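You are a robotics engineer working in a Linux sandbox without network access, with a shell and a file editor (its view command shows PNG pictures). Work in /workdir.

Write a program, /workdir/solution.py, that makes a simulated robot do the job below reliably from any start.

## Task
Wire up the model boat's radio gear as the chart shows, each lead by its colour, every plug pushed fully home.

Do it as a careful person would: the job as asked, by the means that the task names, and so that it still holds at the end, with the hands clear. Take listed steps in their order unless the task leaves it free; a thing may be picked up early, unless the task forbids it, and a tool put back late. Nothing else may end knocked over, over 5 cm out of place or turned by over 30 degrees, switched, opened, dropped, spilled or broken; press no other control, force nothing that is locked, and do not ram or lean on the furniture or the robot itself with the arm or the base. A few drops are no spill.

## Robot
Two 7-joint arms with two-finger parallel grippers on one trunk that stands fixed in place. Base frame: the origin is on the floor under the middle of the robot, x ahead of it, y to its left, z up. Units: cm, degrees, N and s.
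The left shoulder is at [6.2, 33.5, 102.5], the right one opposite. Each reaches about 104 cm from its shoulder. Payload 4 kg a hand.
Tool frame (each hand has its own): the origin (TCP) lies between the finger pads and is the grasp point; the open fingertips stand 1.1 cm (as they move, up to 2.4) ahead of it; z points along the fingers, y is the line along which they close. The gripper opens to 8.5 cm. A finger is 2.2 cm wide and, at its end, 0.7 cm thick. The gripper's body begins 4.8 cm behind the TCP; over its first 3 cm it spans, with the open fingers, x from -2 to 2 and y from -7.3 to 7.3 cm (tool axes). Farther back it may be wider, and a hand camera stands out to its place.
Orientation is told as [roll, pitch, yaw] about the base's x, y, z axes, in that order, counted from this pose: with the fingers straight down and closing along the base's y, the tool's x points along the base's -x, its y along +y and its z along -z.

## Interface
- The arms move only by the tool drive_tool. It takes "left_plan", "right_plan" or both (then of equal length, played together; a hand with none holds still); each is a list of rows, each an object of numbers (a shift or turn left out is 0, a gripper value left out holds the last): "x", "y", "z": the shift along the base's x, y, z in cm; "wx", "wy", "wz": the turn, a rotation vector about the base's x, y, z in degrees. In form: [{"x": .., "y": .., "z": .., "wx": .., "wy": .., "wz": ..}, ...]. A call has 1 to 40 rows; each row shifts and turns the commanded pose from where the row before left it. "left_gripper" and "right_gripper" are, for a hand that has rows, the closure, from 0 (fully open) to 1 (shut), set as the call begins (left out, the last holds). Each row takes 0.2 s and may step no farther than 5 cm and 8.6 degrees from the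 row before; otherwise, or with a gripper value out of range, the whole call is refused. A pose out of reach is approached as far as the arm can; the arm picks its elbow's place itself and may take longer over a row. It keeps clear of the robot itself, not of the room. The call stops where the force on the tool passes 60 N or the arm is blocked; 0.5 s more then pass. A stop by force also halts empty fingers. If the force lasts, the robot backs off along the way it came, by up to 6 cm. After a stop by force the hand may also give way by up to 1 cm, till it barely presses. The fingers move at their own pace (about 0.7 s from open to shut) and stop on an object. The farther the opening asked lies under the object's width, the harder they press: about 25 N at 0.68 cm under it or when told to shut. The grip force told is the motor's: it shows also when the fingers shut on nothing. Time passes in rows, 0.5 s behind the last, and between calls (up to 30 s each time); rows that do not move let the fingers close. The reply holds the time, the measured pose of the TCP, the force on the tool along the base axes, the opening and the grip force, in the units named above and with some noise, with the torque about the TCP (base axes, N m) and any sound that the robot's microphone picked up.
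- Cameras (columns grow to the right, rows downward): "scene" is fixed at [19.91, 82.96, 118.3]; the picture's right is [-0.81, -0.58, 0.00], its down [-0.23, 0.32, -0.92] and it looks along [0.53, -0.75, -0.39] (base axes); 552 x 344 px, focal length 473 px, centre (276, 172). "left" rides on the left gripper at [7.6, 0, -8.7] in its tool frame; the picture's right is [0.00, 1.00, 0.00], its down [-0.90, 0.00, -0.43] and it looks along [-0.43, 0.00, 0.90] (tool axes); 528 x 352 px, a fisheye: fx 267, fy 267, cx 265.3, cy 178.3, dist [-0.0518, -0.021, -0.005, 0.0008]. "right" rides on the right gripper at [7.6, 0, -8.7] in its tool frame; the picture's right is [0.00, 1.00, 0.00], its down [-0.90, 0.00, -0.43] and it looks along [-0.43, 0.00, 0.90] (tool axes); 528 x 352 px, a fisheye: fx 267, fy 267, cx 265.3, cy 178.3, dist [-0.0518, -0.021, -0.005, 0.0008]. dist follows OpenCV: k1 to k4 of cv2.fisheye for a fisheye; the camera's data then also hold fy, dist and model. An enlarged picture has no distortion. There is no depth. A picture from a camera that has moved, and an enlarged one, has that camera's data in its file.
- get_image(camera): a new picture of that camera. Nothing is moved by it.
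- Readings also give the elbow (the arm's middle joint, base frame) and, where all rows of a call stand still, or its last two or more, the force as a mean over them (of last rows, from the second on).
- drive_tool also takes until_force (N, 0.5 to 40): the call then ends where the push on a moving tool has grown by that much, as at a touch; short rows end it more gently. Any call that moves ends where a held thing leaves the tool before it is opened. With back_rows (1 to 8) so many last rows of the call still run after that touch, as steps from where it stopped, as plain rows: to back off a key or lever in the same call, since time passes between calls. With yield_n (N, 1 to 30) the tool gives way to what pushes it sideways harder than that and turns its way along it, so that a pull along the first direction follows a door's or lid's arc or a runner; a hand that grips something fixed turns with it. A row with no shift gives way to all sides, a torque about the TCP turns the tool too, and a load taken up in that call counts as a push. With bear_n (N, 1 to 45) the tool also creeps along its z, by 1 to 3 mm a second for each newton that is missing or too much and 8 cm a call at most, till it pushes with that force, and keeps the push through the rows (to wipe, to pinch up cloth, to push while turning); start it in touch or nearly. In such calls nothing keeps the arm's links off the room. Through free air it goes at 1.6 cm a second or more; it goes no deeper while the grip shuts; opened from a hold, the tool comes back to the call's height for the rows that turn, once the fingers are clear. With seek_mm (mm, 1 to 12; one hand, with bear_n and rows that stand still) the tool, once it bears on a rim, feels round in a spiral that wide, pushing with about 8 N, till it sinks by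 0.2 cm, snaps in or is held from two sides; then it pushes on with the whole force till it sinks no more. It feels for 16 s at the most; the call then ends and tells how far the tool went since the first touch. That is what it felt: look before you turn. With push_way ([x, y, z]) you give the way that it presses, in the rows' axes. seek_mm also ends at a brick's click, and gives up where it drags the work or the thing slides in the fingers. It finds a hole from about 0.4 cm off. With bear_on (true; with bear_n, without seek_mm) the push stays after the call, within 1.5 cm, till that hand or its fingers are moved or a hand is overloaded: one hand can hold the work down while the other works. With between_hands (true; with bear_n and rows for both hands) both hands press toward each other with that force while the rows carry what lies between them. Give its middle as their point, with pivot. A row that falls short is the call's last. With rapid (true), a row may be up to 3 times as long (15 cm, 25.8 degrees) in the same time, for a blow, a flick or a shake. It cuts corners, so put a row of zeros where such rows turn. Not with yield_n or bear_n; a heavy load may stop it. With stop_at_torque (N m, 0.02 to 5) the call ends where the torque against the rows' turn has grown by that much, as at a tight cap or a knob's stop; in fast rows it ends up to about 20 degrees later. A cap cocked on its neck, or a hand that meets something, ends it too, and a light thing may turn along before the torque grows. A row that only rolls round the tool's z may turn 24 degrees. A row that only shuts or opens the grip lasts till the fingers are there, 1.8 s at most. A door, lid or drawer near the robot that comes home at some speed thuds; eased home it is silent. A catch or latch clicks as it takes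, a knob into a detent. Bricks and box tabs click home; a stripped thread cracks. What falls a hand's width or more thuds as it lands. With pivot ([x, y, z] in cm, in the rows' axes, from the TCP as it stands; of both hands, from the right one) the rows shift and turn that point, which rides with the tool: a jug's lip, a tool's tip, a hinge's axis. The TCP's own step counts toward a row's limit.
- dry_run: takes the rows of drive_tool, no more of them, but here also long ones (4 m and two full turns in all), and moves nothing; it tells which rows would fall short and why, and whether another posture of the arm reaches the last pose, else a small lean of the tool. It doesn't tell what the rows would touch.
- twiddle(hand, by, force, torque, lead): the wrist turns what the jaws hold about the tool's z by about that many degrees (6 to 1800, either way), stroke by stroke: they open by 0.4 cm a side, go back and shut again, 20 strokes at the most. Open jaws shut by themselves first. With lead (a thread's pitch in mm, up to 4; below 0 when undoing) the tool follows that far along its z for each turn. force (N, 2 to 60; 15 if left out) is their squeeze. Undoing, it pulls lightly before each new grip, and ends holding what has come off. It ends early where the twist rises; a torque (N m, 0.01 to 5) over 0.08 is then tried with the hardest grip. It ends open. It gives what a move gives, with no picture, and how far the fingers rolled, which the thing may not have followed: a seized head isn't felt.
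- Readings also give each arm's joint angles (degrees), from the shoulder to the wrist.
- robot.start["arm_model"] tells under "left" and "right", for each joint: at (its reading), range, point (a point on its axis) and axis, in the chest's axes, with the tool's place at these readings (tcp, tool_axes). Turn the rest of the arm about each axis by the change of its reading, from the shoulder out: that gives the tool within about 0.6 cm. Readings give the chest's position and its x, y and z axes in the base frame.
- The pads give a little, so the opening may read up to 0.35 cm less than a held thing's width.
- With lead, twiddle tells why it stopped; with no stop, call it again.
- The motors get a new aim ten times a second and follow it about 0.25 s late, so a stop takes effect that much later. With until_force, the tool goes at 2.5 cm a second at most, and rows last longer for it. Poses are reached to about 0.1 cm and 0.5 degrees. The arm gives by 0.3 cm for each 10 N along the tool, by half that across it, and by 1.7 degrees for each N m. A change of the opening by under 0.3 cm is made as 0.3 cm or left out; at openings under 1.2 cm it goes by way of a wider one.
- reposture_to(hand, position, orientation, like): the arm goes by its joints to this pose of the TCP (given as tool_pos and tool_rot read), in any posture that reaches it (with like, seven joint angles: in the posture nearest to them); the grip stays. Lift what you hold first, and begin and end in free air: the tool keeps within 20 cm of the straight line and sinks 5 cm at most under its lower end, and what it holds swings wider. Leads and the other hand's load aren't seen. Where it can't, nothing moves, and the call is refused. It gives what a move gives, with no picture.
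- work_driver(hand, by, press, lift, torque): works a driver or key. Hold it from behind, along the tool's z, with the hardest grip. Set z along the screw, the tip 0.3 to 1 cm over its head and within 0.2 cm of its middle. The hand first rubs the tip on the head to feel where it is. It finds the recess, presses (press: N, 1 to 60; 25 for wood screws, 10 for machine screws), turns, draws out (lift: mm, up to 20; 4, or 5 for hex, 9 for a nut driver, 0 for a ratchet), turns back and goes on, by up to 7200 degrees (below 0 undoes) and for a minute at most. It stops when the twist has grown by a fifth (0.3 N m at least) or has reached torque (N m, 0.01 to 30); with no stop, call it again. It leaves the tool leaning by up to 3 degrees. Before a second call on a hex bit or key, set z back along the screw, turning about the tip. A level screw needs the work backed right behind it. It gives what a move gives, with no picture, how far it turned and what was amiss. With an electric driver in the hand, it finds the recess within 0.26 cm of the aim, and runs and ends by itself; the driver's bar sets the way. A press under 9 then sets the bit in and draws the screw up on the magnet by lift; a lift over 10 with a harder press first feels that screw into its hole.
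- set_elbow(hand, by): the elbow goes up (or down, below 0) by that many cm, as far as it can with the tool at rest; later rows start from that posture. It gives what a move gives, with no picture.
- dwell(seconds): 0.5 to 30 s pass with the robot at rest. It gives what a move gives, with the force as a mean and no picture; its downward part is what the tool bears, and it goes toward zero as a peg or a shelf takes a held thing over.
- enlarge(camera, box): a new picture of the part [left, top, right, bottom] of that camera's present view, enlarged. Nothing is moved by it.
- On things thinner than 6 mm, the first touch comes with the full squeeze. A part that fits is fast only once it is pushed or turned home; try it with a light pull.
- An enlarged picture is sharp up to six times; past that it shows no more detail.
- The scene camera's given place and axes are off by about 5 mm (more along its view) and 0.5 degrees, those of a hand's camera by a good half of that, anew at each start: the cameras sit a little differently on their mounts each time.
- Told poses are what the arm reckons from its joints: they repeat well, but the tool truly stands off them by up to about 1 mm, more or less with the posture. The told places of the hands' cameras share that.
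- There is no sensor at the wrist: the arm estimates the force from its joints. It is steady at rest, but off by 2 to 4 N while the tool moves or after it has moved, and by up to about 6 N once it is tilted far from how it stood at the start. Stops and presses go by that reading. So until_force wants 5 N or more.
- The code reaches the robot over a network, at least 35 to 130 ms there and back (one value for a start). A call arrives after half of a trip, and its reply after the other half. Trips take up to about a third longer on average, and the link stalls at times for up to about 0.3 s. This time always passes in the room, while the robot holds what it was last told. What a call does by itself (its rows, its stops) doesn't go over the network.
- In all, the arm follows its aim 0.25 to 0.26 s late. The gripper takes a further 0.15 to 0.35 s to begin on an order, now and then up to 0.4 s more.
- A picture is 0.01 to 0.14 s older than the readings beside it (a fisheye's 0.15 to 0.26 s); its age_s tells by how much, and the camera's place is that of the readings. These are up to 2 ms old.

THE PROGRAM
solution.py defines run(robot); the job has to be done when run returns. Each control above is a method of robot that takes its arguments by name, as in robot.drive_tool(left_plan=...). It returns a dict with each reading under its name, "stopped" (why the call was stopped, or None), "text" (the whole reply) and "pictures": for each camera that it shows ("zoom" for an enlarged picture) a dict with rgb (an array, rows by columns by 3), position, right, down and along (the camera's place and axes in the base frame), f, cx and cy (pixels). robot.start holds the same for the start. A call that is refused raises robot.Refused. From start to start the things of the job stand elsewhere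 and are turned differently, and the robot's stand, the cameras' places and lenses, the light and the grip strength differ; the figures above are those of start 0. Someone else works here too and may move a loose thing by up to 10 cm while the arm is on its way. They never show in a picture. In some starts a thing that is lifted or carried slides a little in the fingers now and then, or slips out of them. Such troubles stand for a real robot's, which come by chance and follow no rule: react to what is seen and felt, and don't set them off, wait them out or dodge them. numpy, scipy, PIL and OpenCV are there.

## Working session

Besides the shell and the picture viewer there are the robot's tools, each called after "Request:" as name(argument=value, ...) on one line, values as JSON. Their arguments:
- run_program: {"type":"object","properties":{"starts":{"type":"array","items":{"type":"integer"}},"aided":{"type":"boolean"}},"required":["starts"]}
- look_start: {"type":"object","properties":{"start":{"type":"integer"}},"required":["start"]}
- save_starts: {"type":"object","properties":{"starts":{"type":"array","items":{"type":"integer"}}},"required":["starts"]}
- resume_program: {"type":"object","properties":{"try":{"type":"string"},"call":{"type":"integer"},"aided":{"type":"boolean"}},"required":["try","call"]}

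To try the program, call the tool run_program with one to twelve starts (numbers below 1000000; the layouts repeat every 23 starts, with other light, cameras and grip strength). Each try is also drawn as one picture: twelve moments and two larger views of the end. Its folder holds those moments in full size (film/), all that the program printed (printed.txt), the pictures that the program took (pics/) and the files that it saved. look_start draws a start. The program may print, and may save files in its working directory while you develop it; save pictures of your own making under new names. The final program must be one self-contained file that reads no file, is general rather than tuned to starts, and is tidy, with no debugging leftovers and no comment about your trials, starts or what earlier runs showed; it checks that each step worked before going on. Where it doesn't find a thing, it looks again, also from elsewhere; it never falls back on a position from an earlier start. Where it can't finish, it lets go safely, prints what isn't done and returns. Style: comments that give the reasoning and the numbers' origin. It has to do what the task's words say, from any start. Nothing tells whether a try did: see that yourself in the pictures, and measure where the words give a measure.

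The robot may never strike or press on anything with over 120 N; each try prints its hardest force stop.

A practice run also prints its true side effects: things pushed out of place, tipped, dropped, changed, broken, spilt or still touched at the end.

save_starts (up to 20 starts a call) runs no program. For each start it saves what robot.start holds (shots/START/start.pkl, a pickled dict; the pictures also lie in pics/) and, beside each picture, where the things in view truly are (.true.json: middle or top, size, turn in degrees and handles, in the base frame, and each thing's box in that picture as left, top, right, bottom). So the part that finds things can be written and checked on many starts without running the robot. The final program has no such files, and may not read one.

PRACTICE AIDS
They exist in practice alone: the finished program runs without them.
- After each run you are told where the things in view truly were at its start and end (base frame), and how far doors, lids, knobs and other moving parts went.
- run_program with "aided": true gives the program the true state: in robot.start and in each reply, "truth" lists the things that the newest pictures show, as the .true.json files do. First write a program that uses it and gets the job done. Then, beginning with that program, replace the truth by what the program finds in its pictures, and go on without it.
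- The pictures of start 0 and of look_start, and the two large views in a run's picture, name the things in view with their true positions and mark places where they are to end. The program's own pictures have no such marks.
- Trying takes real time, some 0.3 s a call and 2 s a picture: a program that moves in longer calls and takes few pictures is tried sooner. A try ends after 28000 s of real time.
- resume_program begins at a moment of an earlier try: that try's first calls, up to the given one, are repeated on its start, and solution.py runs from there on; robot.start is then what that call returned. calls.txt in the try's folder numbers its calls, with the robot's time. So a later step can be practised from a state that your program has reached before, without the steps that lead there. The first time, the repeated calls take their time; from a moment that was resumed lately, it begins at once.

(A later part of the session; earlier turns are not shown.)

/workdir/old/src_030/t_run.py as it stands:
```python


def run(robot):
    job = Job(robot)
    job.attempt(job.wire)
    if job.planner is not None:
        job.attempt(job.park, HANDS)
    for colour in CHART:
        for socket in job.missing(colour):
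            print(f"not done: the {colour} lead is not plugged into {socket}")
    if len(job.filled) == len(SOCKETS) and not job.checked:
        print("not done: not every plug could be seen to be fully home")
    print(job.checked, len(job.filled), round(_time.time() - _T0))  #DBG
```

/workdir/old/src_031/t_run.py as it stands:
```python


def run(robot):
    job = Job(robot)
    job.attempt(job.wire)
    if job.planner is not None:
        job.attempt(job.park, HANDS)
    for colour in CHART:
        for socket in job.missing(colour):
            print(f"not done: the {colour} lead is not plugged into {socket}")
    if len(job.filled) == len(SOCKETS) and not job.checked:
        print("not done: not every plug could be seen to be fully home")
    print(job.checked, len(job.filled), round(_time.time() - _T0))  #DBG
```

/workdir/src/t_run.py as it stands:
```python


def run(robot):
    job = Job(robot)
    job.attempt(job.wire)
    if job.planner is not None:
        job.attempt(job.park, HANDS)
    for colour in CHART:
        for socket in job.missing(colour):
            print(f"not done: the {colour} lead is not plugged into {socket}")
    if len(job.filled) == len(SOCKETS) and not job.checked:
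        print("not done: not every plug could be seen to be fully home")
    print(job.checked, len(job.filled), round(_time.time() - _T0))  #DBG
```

View /workdir/v/a.png

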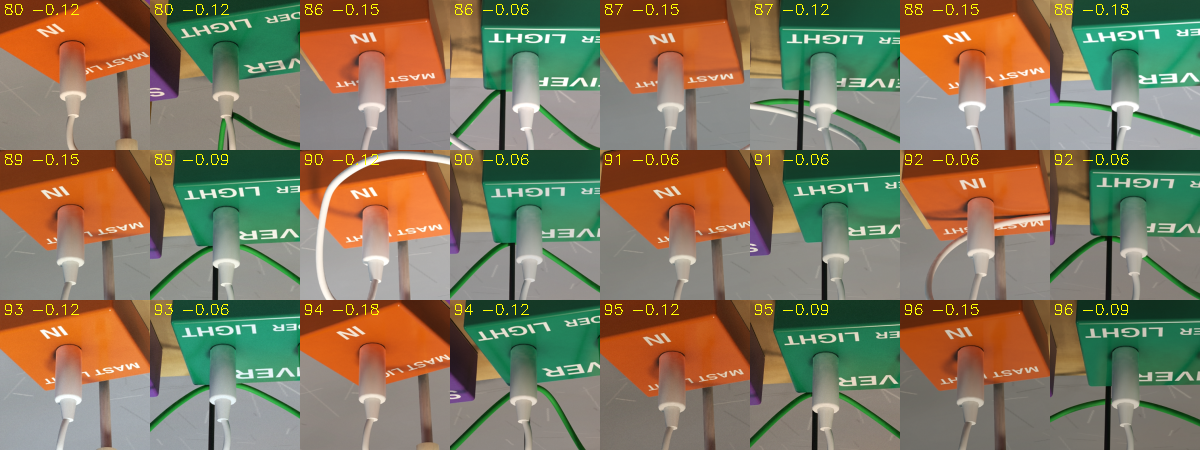

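```bash
cd /workdir && cat final.sh && ./final.sh && python3 lint.py && wc -l solution.py && grep -n "DBG\|truth\|open(" solution.py | head
```

```text
#!/bin/bash
cat src/[a-s]_*.py src/t_run.py | grep -v '#DBG' | python3 -c "
import sys,re
s=sys.stdin.read()
s=re.sub(r'\n+(# -{20,} [a-z ]+)\n+',r'\n\n\n\1\n\n',s)
s=re.sub(r'\n{4,}','\n\n\n',s)
s=re.sub(r'([^\n-][^\n]*[^a-z\n][^\n]*)\n\n(def run)',r'\1\n\n\n\2',s)
open('solution.py','w').write(s)"
unused global _
unused global run
1865 lines; over 130: 5 over 140: 0 132
1864 solution.py
```

```bash
cd /workdir && sed -n 1,420p solution.py
```

```text
"""Wire the model boat's radio gear: six leads, twelve plugs, twelve upright sockets.

The plugs lie flat and the sockets face up.  A hand therefore takes a plug from
above, with its camera on the cord's side, and swings forward by a right angle: the
pin then points down and the camera sees pin and socket between the fingers.

For each plug: find it in three views, grasp it, turn it in the pads against a module's
back if the arm could not take it at a good tilt, touch the pin down beside the socket to
measure both in one picture, and push till it snaps.  At the end every plug is looked at.

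Units: cm, degrees, N.  Places are in the base frame unless said otherwise.  Choices are
made by costs, weighed by judgement: 5 is about one extra step, 30 a likely failure.
"""
from collections import Counter, namedtuple
from contextlib import contextmanager, suppress
from itertools import product

import cv2
import numpy as np
from scipy.optimize import least_squares
from scipy.spatial import cKDTree
from scipy.spatial.transform import Rotation


# ---------------------------------------------------------------- the gear

# The wiring chart, row by row.
CHART = {
    "red": ("BATTERY OUT", "FUSE IN"),
    "orange": ("FUSE OUT", "CONTROLLER POWER"),
    "blue": ("CONTROLLER MOTOR", "MOTOR IN"),
    "yellow": ("RECEIVER SPEED", "CONTROLLER SIGNAL"),
    "green": ("RECEIVER RUDDER", "SERVO IN"),
    "white": ("RECEIVER LIGHT", "MAST LIGHT IN"),
}
POWER_LEADS = ("red", "orange", "blue")  # thick, short pins; the others have thin, long ones

# Hues of the coloured leads, from and to, in degrees.  The board's wood (40) lies between orange and yellow.
HUES = {"red": (-8, 10), "orange": (17, 33), "yellow": (44, 72), "green": (112, 144), "blue": (205, 237)}
# A plug, measured in close pictures: a barrel, with a strain relief behind it and a pin before it.
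BARREL_RADIUS, BARREL_HALF, RELIEF_END = 0.65, 1.3, 2.3
PIN_LENGTH = {True: 1.0, False: 1.4}  # power, signal
# Where the pin's taper begins and ends: distance from the barrel's middle, radius.
PIN_RIMS = {True: ((2.14, 0.27), (2.27, 0.2)), False: ((2.57, 0.16), (2.77, 0.05))}
# Share of a plug's outline that has to show: where one is expected, with a cord on it, by itself.
PLUG_SEEN, PLUG_LIKELY, PLUG_SURE = 0.3, 0.42, 0.75
CROSSED = 0.2  # with more than this share of cord under the fingertips, it may be caught with the plug
SLACK_REACH = 20.0  # this far from its plugged-in mate a plug is neither pulled nor pushed by the stiff cord
# Plugging in one end swings the other sideways and rolls it toward the board.  Unless it lies this far behind
# the sockets and this far from that socket, it ends against the board's edge, where no finger fits.
CLEAR_BEHIND, CLEAR_REACH = 14.3, 17.8
HANG_HEIGHT, HANG_OUT = 32.0, 6.0  # held this high by one plug, a lead hangs free; its other plug this far out
LOOP_REACH, LOOP_HEIGHT = 11.0, 14.0  # a wired lead's loop hangs out this far at most, and can be drawn up this high
# The force reading is off by up to 4 N in motion: a touch has to be more, a bump in free air much more.
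TOUCH, BUMP = 7.0, 14.0
PUSH = 21.0  # a plug snaps home at less; the barrel slides in a weak grip at about 29 N
# How deep a pin goes under the push, by the arm's readings, which are good to 0.06: not past its taper, and home.
ON_RIM, HOME_DEPTH = 0.22, {True: 1.05, False: 1.5}
HOLD_SEEN, HOLD_CLEAR = 0.38, 0.5  # scores of a plug in the fingers: the least, and one with no cord across its pin
SEAT_SEEN, SEAT_CLEAR = 0.3, 0.38  # the same for a plug in its socket, whose pin does not show
PROUD = 0.13  # a plug that seems to stand this much too high is not home; the measure is good to about 0.09

# Before giving up: rounds over all leads, attempts at a lead in each, seconds in all.
LAPS, ATTEMPTS, PATIENCE = 8, 8, 6000.0

# The board's own frame has its origin on the table under MOTOR IN, y along the row of
# sockets toward the battery and x toward the back.  Its measures are triangulated from
# close pictures.  Sockets: y, height of the rim.
SOCKETS = {
    "BATTERY OUT": (34.35, 4.3), "FUSE IN": (26.9, 3.9), "FUSE OUT": (22.5, 3.9),
    "CONTROLLER POWER": (16.2, 3.9), "CONTROLLER MOTOR": (11.8, 3.9),
    "CONTROLLER SIGNAL": (7.4, 3.9), "MOTOR IN": (0.0, 4.3), "RECEIVER SPEED": (-7.5, 3.65),
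    "RECEIVER RUDDER": (-11.9, 3.65), "RECEIVER LIGHT": (-16.3, 3.65),
    "SERVO IN": (-23.6, 4.25), "MAST LIGHT IN": (-32.1, 3.9),
}
LEAD_OF = {socket: colour for colour, pair in CHART.items() for socket in pair}
HOLE_RADIUS = {s: 0.325 if LEAD_OF[s] in POWER_LEADS else 0.235 for s in SOCKETS}  # to the bright ring
# Modules: middle y, half width, height, hue (None for the black and the grey one).
MODULES = [(34.35, 3.2, 4.2, 221), (24.7, 4.3, 3.8, 2), (11.8, 6.5, 3.8, None), (0.0, 3.2, 4.2, None),
           (-11.9, 6.5, 3.55, 150), (-23.6, 3.2, 4.15, 275), (-32.1, 3.2, 3.8, 22)]
MODULE_X, BOARD_BACK = (-2.8, 4.2), 7.8
# All that stands on the table here, as boxes: x from, to, y from, to, height.
FIXTURES = [(*MODULE_X, y - half, y + half, top) for y, half, top, _ in MODULES] + [
    (-3.3, BOARD_BACK, -36.6, 38.8, 1.1),  # the board itself
    (3.6, 8.4, -1.8, 1.8, 5.0),       # motor and propeller
    (4.2, 5.0, -17.7, -16.9, 10.0),   # aerial
    (3.6, 7.6, -24.4, -22.8, 5.4),    # rudder
    (4.5, 6.1, -32.9, -31.3, 8.6)]    # mast lamp
CHART_FOOT, CHART_HALF, CHART_SLOPE = 29.3, 22.0, 1.73  # it leans back by 30 degrees
RING_HEIGHT = 0.1  # of a socket over its module


# ---------------------------------------------------------------- the hand

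HANDS = ("left", "right")
SIDE = {"left": 1, "right": -1}
UP = np.array([0.0, 0.0, 1.0])
CAMERA_AT = np.array([7.63, 0.0, -8.67])  # tool frame, from the pictures' data
# Lines of sight: to the middle of the picture's part above the fingers, and between their open tips.
ABOVE_FINGERS, BETWEEN_FINGERS = np.array([-0.22, 0.0, 0.975]), np.array([-0.64, 0.0, 0.768])
# Parts of a hand's picture: all above the fingers, a plug just ahead of them, a plug in them.
WIDE_BOX, CLOSE_BOX, HAND_BOX = [145, 0, 385, 240], [185, 110, 345, 270], [205, 175, 325, 295]
FINGERTIP, PAD_HALF = 2.4, 1.1  # the nearly shut fingers' end ahead of the TCP, and half their width
WRIST_TO_TCP = 31.0  # from the arm model
ARM_LENGTH = 72.8    # shoulder to wrist is 73.5 when stretched; keep a little bend
ARM_FOLDED = 25.2    # shoulder to wrist with the elbow at its end
YAW_RANGE = 168.0    # about the arm's bearing; the last joint ends at 175
WIDEST_REACH = 55.0  # across from its shoulder, at which a hand can still come square at a socket
APPROACH_GAP = 2.5
DEEPEST = 0.8        # the fingertips go no farther than this past a plug's axis
CARRY_HEIGHT = 13.3  # over the table: the pin clears the aerial
GIVE = 0.047         # cm for each N by which the arm gives at the fingertips
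# Tilts of the fingers toward the pin.  Under 6 degrees the hand would meet the table's edge when it is at
# a socket; over 33 the barrel hides the hole from the camera.  Most plugs lie too far off for such a
# tilt.  Down to -16 the pads still cover the barrel, which can then be swivelled in them.
LEAST_TILT, GOOD_TILT, BEST_TILT, MOST_TILT = -16.0, 6.0, 15.0, 33.0
# What it costs to take a plug at each tilt: nothing, a swivel, or laying it down nearer and starting over.
TILT_COST = {14: 0, 10: 0.5, 18: 1, 22: 3, 4: 5, 0: 5, -4: 5.5, -8: 6, -12: 7, -15: 8,
             -20: 18, -24: 19, -28: 20, -32: 22, 28: 9}
UPRIGHT = 88.5       # a plug's pitch over its socket: a push tips the hand by the rest


def unit(v):
    return v / np.linalg.norm(v, axis=-1, keepdims=True)


def wrap(angle):
    return (angle + 180.0) % 360.0 - 180.0


def heading(angle):
    """Level unit vector(s) at this angle from the x axis."""
    a = np.radians(angle)
    return np.stack([np.cos(a), np.sin(a), np.zeros_like(a)], -1)


def bearing(v):
    return np.degrees(np.arctan2(v[..., 1], v[..., 0]))


def ramp(x, low, high):
    return np.clip((x - low) / (high - low), 0.0, 1.0)


def lattice(*axes):
    """All combinations of these values, one to a row."""
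    return np.stack(np.meshgrid(*axes), -1).reshape(-1, len(axes))


def tool_axes(yaw, lean):
    """Tool axes (columns) with the jaws closing level.

    At lean 0 the fingers point down and the camera stands out toward `yaw`;
    at lean 90 the fingers point toward `yaw` and the camera is on top.
    """
    ahead, a = heading(yaw), np.radians(lean)
    x = np.cos(a) * ahead + np.sin(a) * UP
    z = np.sin(a) * ahead - np.cos(a) * UP
    return np.stack([x, np.cross(z, x), z], 1)


def closure(gap):
    """Gripper value for an opening: it reads 8.5 at 0, 0.77 at 0.9, and is linear between."""
    return float(np.interp(gap, [0.0, 0.77, 1.68, 4.27, 8.5], [1.0, 0.9, 0.8, 0.5, 0.0]))


class Setback(Exception):
    """A step did not work out; the job goes on from a fresh look."""


# ---------------------------------------------------------------- pictures

class View:
    """A picture and its camera.  `mount` corrects the told place: shift and turn in camera axes."""

    def __init__(self, picture, mount=np.zeros(6)):
        self.rgb = np.asarray(picture["rgb"])
        self.told_at = np.array(picture["position"], float)
        axes = np.array([picture["right"], picture["down"], picture["along"]], float).T
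        self.told_axes = Rotation.from_matrix(axes).as_matrix()
        self.focal = np.array([picture["f"], picture.get("fy", picture["f"])], float)
        self.middle = np.array([picture["cx"], picture["cy"]], float)
        self.fisheye = np.array(picture["dist"]) if picture.get("model") == "fisheye" else None
        self.maps, self.gain = {}, np.ones(3, np.float32)
        self.set_mount(mount)

    def set_mount(self, mount):
        self.at = self.told_at + self.told_axes @ mount[:3]
        self.axes = self.told_axes @ Rotation.from_rotvec(mount[3:], degrees=True).as_matrix()

    def project(self, points):
        q = (np.asarray(points, float) - self.at) @ self.axes
        if self.fisheye is None:
            return q[..., :2] / np.maximum(q[..., 2:], 1e-3) * self.focal + self.middle
        off = np.maximum(np.linalg.norm(q[..., :2], axis=-1, keepdims=True), 1e-9)
        angle = np.minimum(np.arctan2(off, q[..., 2:]), 1.4)
        bent = angle * np.polyval(np.r_[self.fisheye[::-1], 1.0], angle ** 2)
        return q[..., :2] / off * bent * self.focal + self.middle

    def sees(self, points, margin=3):
        pixel = self.project(points)
        return ((pixel > margin) & (pixel < np.array(self.rgb.shape[1::-1]) - margin)).all(-1)

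    def sample(self, image, points):
        """Values of `image` at a 2-D array of points in space (pixel centres lie at +0.5)."""
        pixel = (self.project(points) - 0.5).astype(np.float32)
        return cv2.remap(image, pixel, None, cv2.INTER_LINEAR, borderMode=cv2.BORDER_REPLICATE)

    def slide(self, point, height):
        """Move a point along its line of sight to this height."""
        way = point - self.at
        return self.at + way * (height - self.at[2]) / way[..., 2:]


def level_grid(middle, half, step):
    """Square grid of points round `middle`: first index along x, second along y."""
    d = np.arange(-round(half / step), round(half / step) + 1) * step
    return middle + np.stack(np.broadcast_arrays(d[:, None], d[None, :], 0.0), -1)


def find_hole(view, near, radius, within):
    """Middle of the socket nearest to the look of one, on the level of `near`; None if unsure.

    A socket is a dark disc in a thin bright ring.  That step from dark to bright survives
    shadow, the black module and most glare, so it is all that is asked for.
    """
    step = 0.02
    if not view.sees(near, 12):
        return None
    grid = level_grid(near, within + 0.5, step)
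    grey = np.log(view.rgb.astype(np.float32).mean(2) + 12.0)
    patch = cv2.GaussianBlur(view.sample(grey, grid), (0, 0), 1.0)
    rays = heading(np.arange(0.0, 360.0, 11.25))[:, :2]
    n, edge = len(patch), int(0.5 / step)

    def shifted(offset):
        i, j = np.rint(offset / step).astype(int) + edge
        return patch[i:i + n - 2 * edge, j:j + n - 2 * edge]

    rise = np.stack([shifted(r * (radius + 0.025)) - shifted(r * (radius - 0.07)) for r in rays])
    score = np.minimum(rise, 0.25).mean(0) + np.minimum(np.percentile(rise, 25, axis=0), 0.25)
    middle = np.array(np.unravel_index(score.argmax(), score.shape), float) + edge
    # Fit a circle to the steepest rise on each ray, twice, leaving out hidden parts.
    along = np.arange(radius - 0.14, radius + 0.1, 0.005) / step
    for _ in range(2):
        at = (middle + rays[:, None] * along[None, :, None]).astype(np.float32)
        slope = np.diff(cv2.remap(patch, at[..., 1], at[..., 0], cv2.INTER_CUBIC), axis=1)
        slope = cv2.GaussianBlur(slope, (9, 1), 2.0)
        found = (along[slope.argmax(1)] + along[1:][slope.argmax(1)]) / 2
        design, good = np.c_[rays, np.ones(len(rays))], slope.max(1) > 0.003
        for limit in (0.06, 0.035, 0.025):
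            if good.sum() < 20:
                return None
            fit = np.linalg.lstsq(design[good], found[good], rcond=None)[0]
            good = (np.abs(design @ fit - found) < limit / step) & (slope.max(1) > 0.003)
        middle += fit[:2]
    if good.sum() < 22 or abs(fit[2] * step - radius + 0.02) > 0.055:
        return None
    return grid[0, 0] + np.r_[middle * step, 0.0]


class Board:
    """Where the board stands: its origin and its turn about the vertical."""

    def __init__(self, pose):
        self.pose = np.array(pose, float)
        self.origin, self.yaw, self.table = self.pose[:3], self.pose[3], self.pose[2]
        self.axes = Rotation.from_euler("z", self.yaw, degrees=True).as_matrix()

    def to_base(self, points):
        return np.asarray(points, float) @ self.axes.T + self.origin

    def to_board(self, points):
        return (points - self.origin) @ self.axes

    def socket(self, name):
        return self.to_base([0.0, *SOCKETS[name]])

    def open_to_plugs(self, points):
        """Is this on the table, within a lead's length of the board and short of the chart?"""
        x, y, _ = np.moveaxis(self.to_board(points), -1, 0)
        return (x > -11) & (x < np.where(np.abs(y) < CHART_HALF, CHART_FOOT, 33)) & (np.abs(y) < 60)

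    def floor(self, point):
        """The height of what is under a point."""
        x, y, z = self.to_board(point)
        return self.table + max([0.0] + [top for x0, x1, y0, y1, top in FIXTURES if x0 < x < x1 and y0 < y < y1 and top < z])

    def off_chart(self, points):
        x, y, z = np.moveaxis(self.to_board(points), -1, 0)
        return np.maximum((z - CHART_SLOPE * (x - CHART_FOOT)) / np.hypot(1.0, CHART_SLOPE), np.abs(y) - CHART_HALF)

    def clearance(self, points, boxes=()):
        """How far points are from the fixtures, the chart and any further boxes (not the table)."""
        x, y, z = np.moveaxis(self.to_board(points), -1, 0)
        gaps = [self.off_chart(points)]
        for x0, x1, y0, y1, top in [*FIXTURES, *boxes]:
            out = np.stack([np.maximum(x0 - x, x - x1), np.maximum(y0 - y, y - y1), z - top])
            gaps.append(np.linalg.norm(np.maximum(out, 0), axis=0) + np.minimum(out.max(0), 0))
        return np.min(gaps, axis=0)


def find_board(views):
    """Rough pose of the board from the five coloured module tops; None if they are not seen."""
    tops = [(x, y + f * half, top, hue) for y, half, top, hue in MODULES if hue is not None
            for x in np.linspace(MODULE_X[0] + 0.4, MODULE_X[1] - 0.4, 4) for f in np.linspace(-0.9, 0.9, 4)]
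    tops = np.array(tops)
    colours = [cv2.cvtColor(v.rgb.astype(np.float32) / 255, cv2.COLOR_RGB2HSV) for v in views]

    def share_seen(poses):
        points = (poses[:, None, :3] + heading(poses[:, 3])[:, None] * tops[:, :1]
                  + heading(poses[:, 3] + 90)[:, None] * tops[:, 1:2] + UP * tops[:, 2:3])
        hits = []
        for view, hsv in zip(views, colours):
            pixel = (view.project(points) - 0.5).astype(np.float32)
            h, s, v = cv2.split(cv2.remap(hsv, pixel, None, cv2.INTER_NEAREST))
            hits.append((np.abs(wrap(h - tops[:, 3])) < 14) & (s > 0.5) & (v > 0.15))
        return np.mean(hits, (0, 2))

    # Anywhere before the robot, at the height of a table, about square to the robot.
    poses = lattice(np.arange(48, 76, 2.0), np.arange(-26, 27, 2.0), np.arange(68, 81, 3.0), np.arange(-12, 13, 4.0))
    for size in (1.0, 0.4, 0.2):
        best = poses[share_seen(poses).argmax()]
        d = np.arange(-3, 4) * size
        poses = best + lattice(d, d, d, d)
    share = share_seen(poses)
    return Board(poses[share > 0.97 * share.max()].mean(0)) if share.max() > 0.3 else None


def calibrate(shots, board):
    """Fit the board's pose and both cameras' mounts to the sockets seen in (hand, view) pairs.

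    The mounts are told to about 3 mm and 0.3 degrees only, which is more than a hole's radius.
    Returns the board, the mounts and, for each hand, the number of views that bear them out.
    """
    guess = np.r_[board.pose, np.zeros(12)]
    prior = np.r_[np.full(4, 2.0), np.tile([0.4, 0.4, 0.4, 0.4, 0.4, 0.4], 2)]

    def apply(x):
        for hand, view in shots:
            view.set_mount(x[4 + 6 * HANDS.index(hand):][:6])
        return Board(x[:4])

    def misses(x, seen):
        """How far each line of sight passes from its socket, in the picture's two directions."""
        placed = apply(x)
        return np.array([(v.project(placed.socket(name)) - pixel) / v.focal * depth
                         for _, v, name, pixel, depth in seen])

    x, seen = guess, []
    for within in (1.2, 0.5):
        board, seen = apply(x), []
        for hand, view in shots:
            for name in SOCKETS:
                hole = find_hole(view, board.socket(name), HOLE_RADIUS[name], within)
                if hole is not None:
                    seen.append((hand, view, name, view.project(hole), np.linalg.norm(hole - view.at)))
        if len(seen) < 8:
            return board, dict.fromkeys(HANDS, np.zeros(6)), dict.fromkeys(HANDS, 0)
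        # Told poses are good to about 1 mm, so that is the scale of an honest miss.
        x = least_squares(lambda x: np.r_[misses(x, seen).ravel() / 0.1, (x - guess) / prior], x, loss="soft_l1").x
    good = np.linalg.norm(misses(x, seen), axis=1) < 0.25
    counts = {h: len({id(s[1]) for s, ok in zip(seen, good) if ok and s[0] == h}) for h in HANDS}
    return apply(x), dict(zip(HANDS, x[4:].reshape(2, 6))), counts


# ---------------------------------------------------------------- finding plugs

class Plug:
    """A plug: the middle of its barrel, the bearing of its tail and how far the tail is raised."""

    def __init__(self, colour, pose, score=1.0):
        self.colour, self.score = colour, score
        self.pose = np.array(pose, float)
        self.at, self.yaw, self.pitch = self.pose[:3], self.pose[3], self.pose[4]
        self.pin = pin_way(self.pose)


def pin_way(poses):
    pitch = np.radians(poses[..., 4:])
    return -np.cos(pitch) * heading(poses[..., 3]) - np.sin(pitch) * UP


def colour_map(view, colour):
    """A picture that is about 1 higher on a lead of this colour than beside it."""
    if colour not in view.maps:
        rgb = cv2.GaussianBlur(view.rgb.astype(np.float32), (0, 0), 0.7) * view.gain
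        if colour == "white":  # white is told by being brighter than what is next to it, in light or shade
            view.maps[colour] = np.log(rgb.min(2) + 10.0) / 0.3
        else:
            hue, saturation, value = cv2.split(cv2.cvtColor(rgb, cv2.COLOR_RGB2HSV))
            hue -= 5 * ramp(view.rgb[..., 0], 245, 254)  # where red is overexposed, green gains on it
            low, high = HUES[colour]
            beyond = np.abs(wrap(hue - (low + high) / 2)) - (high - low) / 2
            view.maps[colour] = ((1 - ramp(beyond, 0, 3.7)) * ramp(saturation, 0.25, 0.6) * ramp(value, 10, 25)).astype(np.float32)
    return view.maps[colour]


def table_gain(view, board):
    """Channel gains that make the bare table grey, which takes out the camera's colour cast."""
    grid = level_grid(board.to_base([20.0, board.to_board(view.at)[1], 0.0]), 9.0, 0.3)
    rgb = view.sample(view.rgb, grid)[view.sees(grid)].astype(np.float32) + 1.0
    lit = rgb[rgb.sum(1) >= np.median(rgb.sum(1))]
    tint = np.median(lit / lit.mean(1, keepdims=True), axis=0)
    return np.clip(1.0 / tint, 0.85, 1.18).astype(np.float32)


# A plug's outline.  Flanks: place along the axis, radius.  Rims: place, radius, and angles round
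# the half of the rim that shows, without its middle, which the pin or the cord hides.
FLANKS = [(t, 0.64) for t in (-1.0, -0.5, 0.0, 0.5, 1.0)] + [(-1.7, 0.33), (-2.1, 0.28)]
RIMS = [(BARREL_HALF, 0.63, (30, 55, 125, 150)), (-BARREL_HALF, 0.6, (20, 40, 140, 160))]


def outline(poses, eye, flanks=FLANKS, rims=RIMS):
    """Points on the outline of plugs as seen from `eye`, and the outward direction at each."""
    middle, pin = poses[:, None, :3], pin_way(poses)[:, None]
    side = unit(np.cross(pin, middle - eye))
    along, radius = np.array(flanks).T[..., None]
    points = [middle + along * pin + sign * radius * side for sign in (-1, 1)]
    normals = [np.broadcast_to(sign * side, points[0].shape) for sign in (-1, 1)]
```

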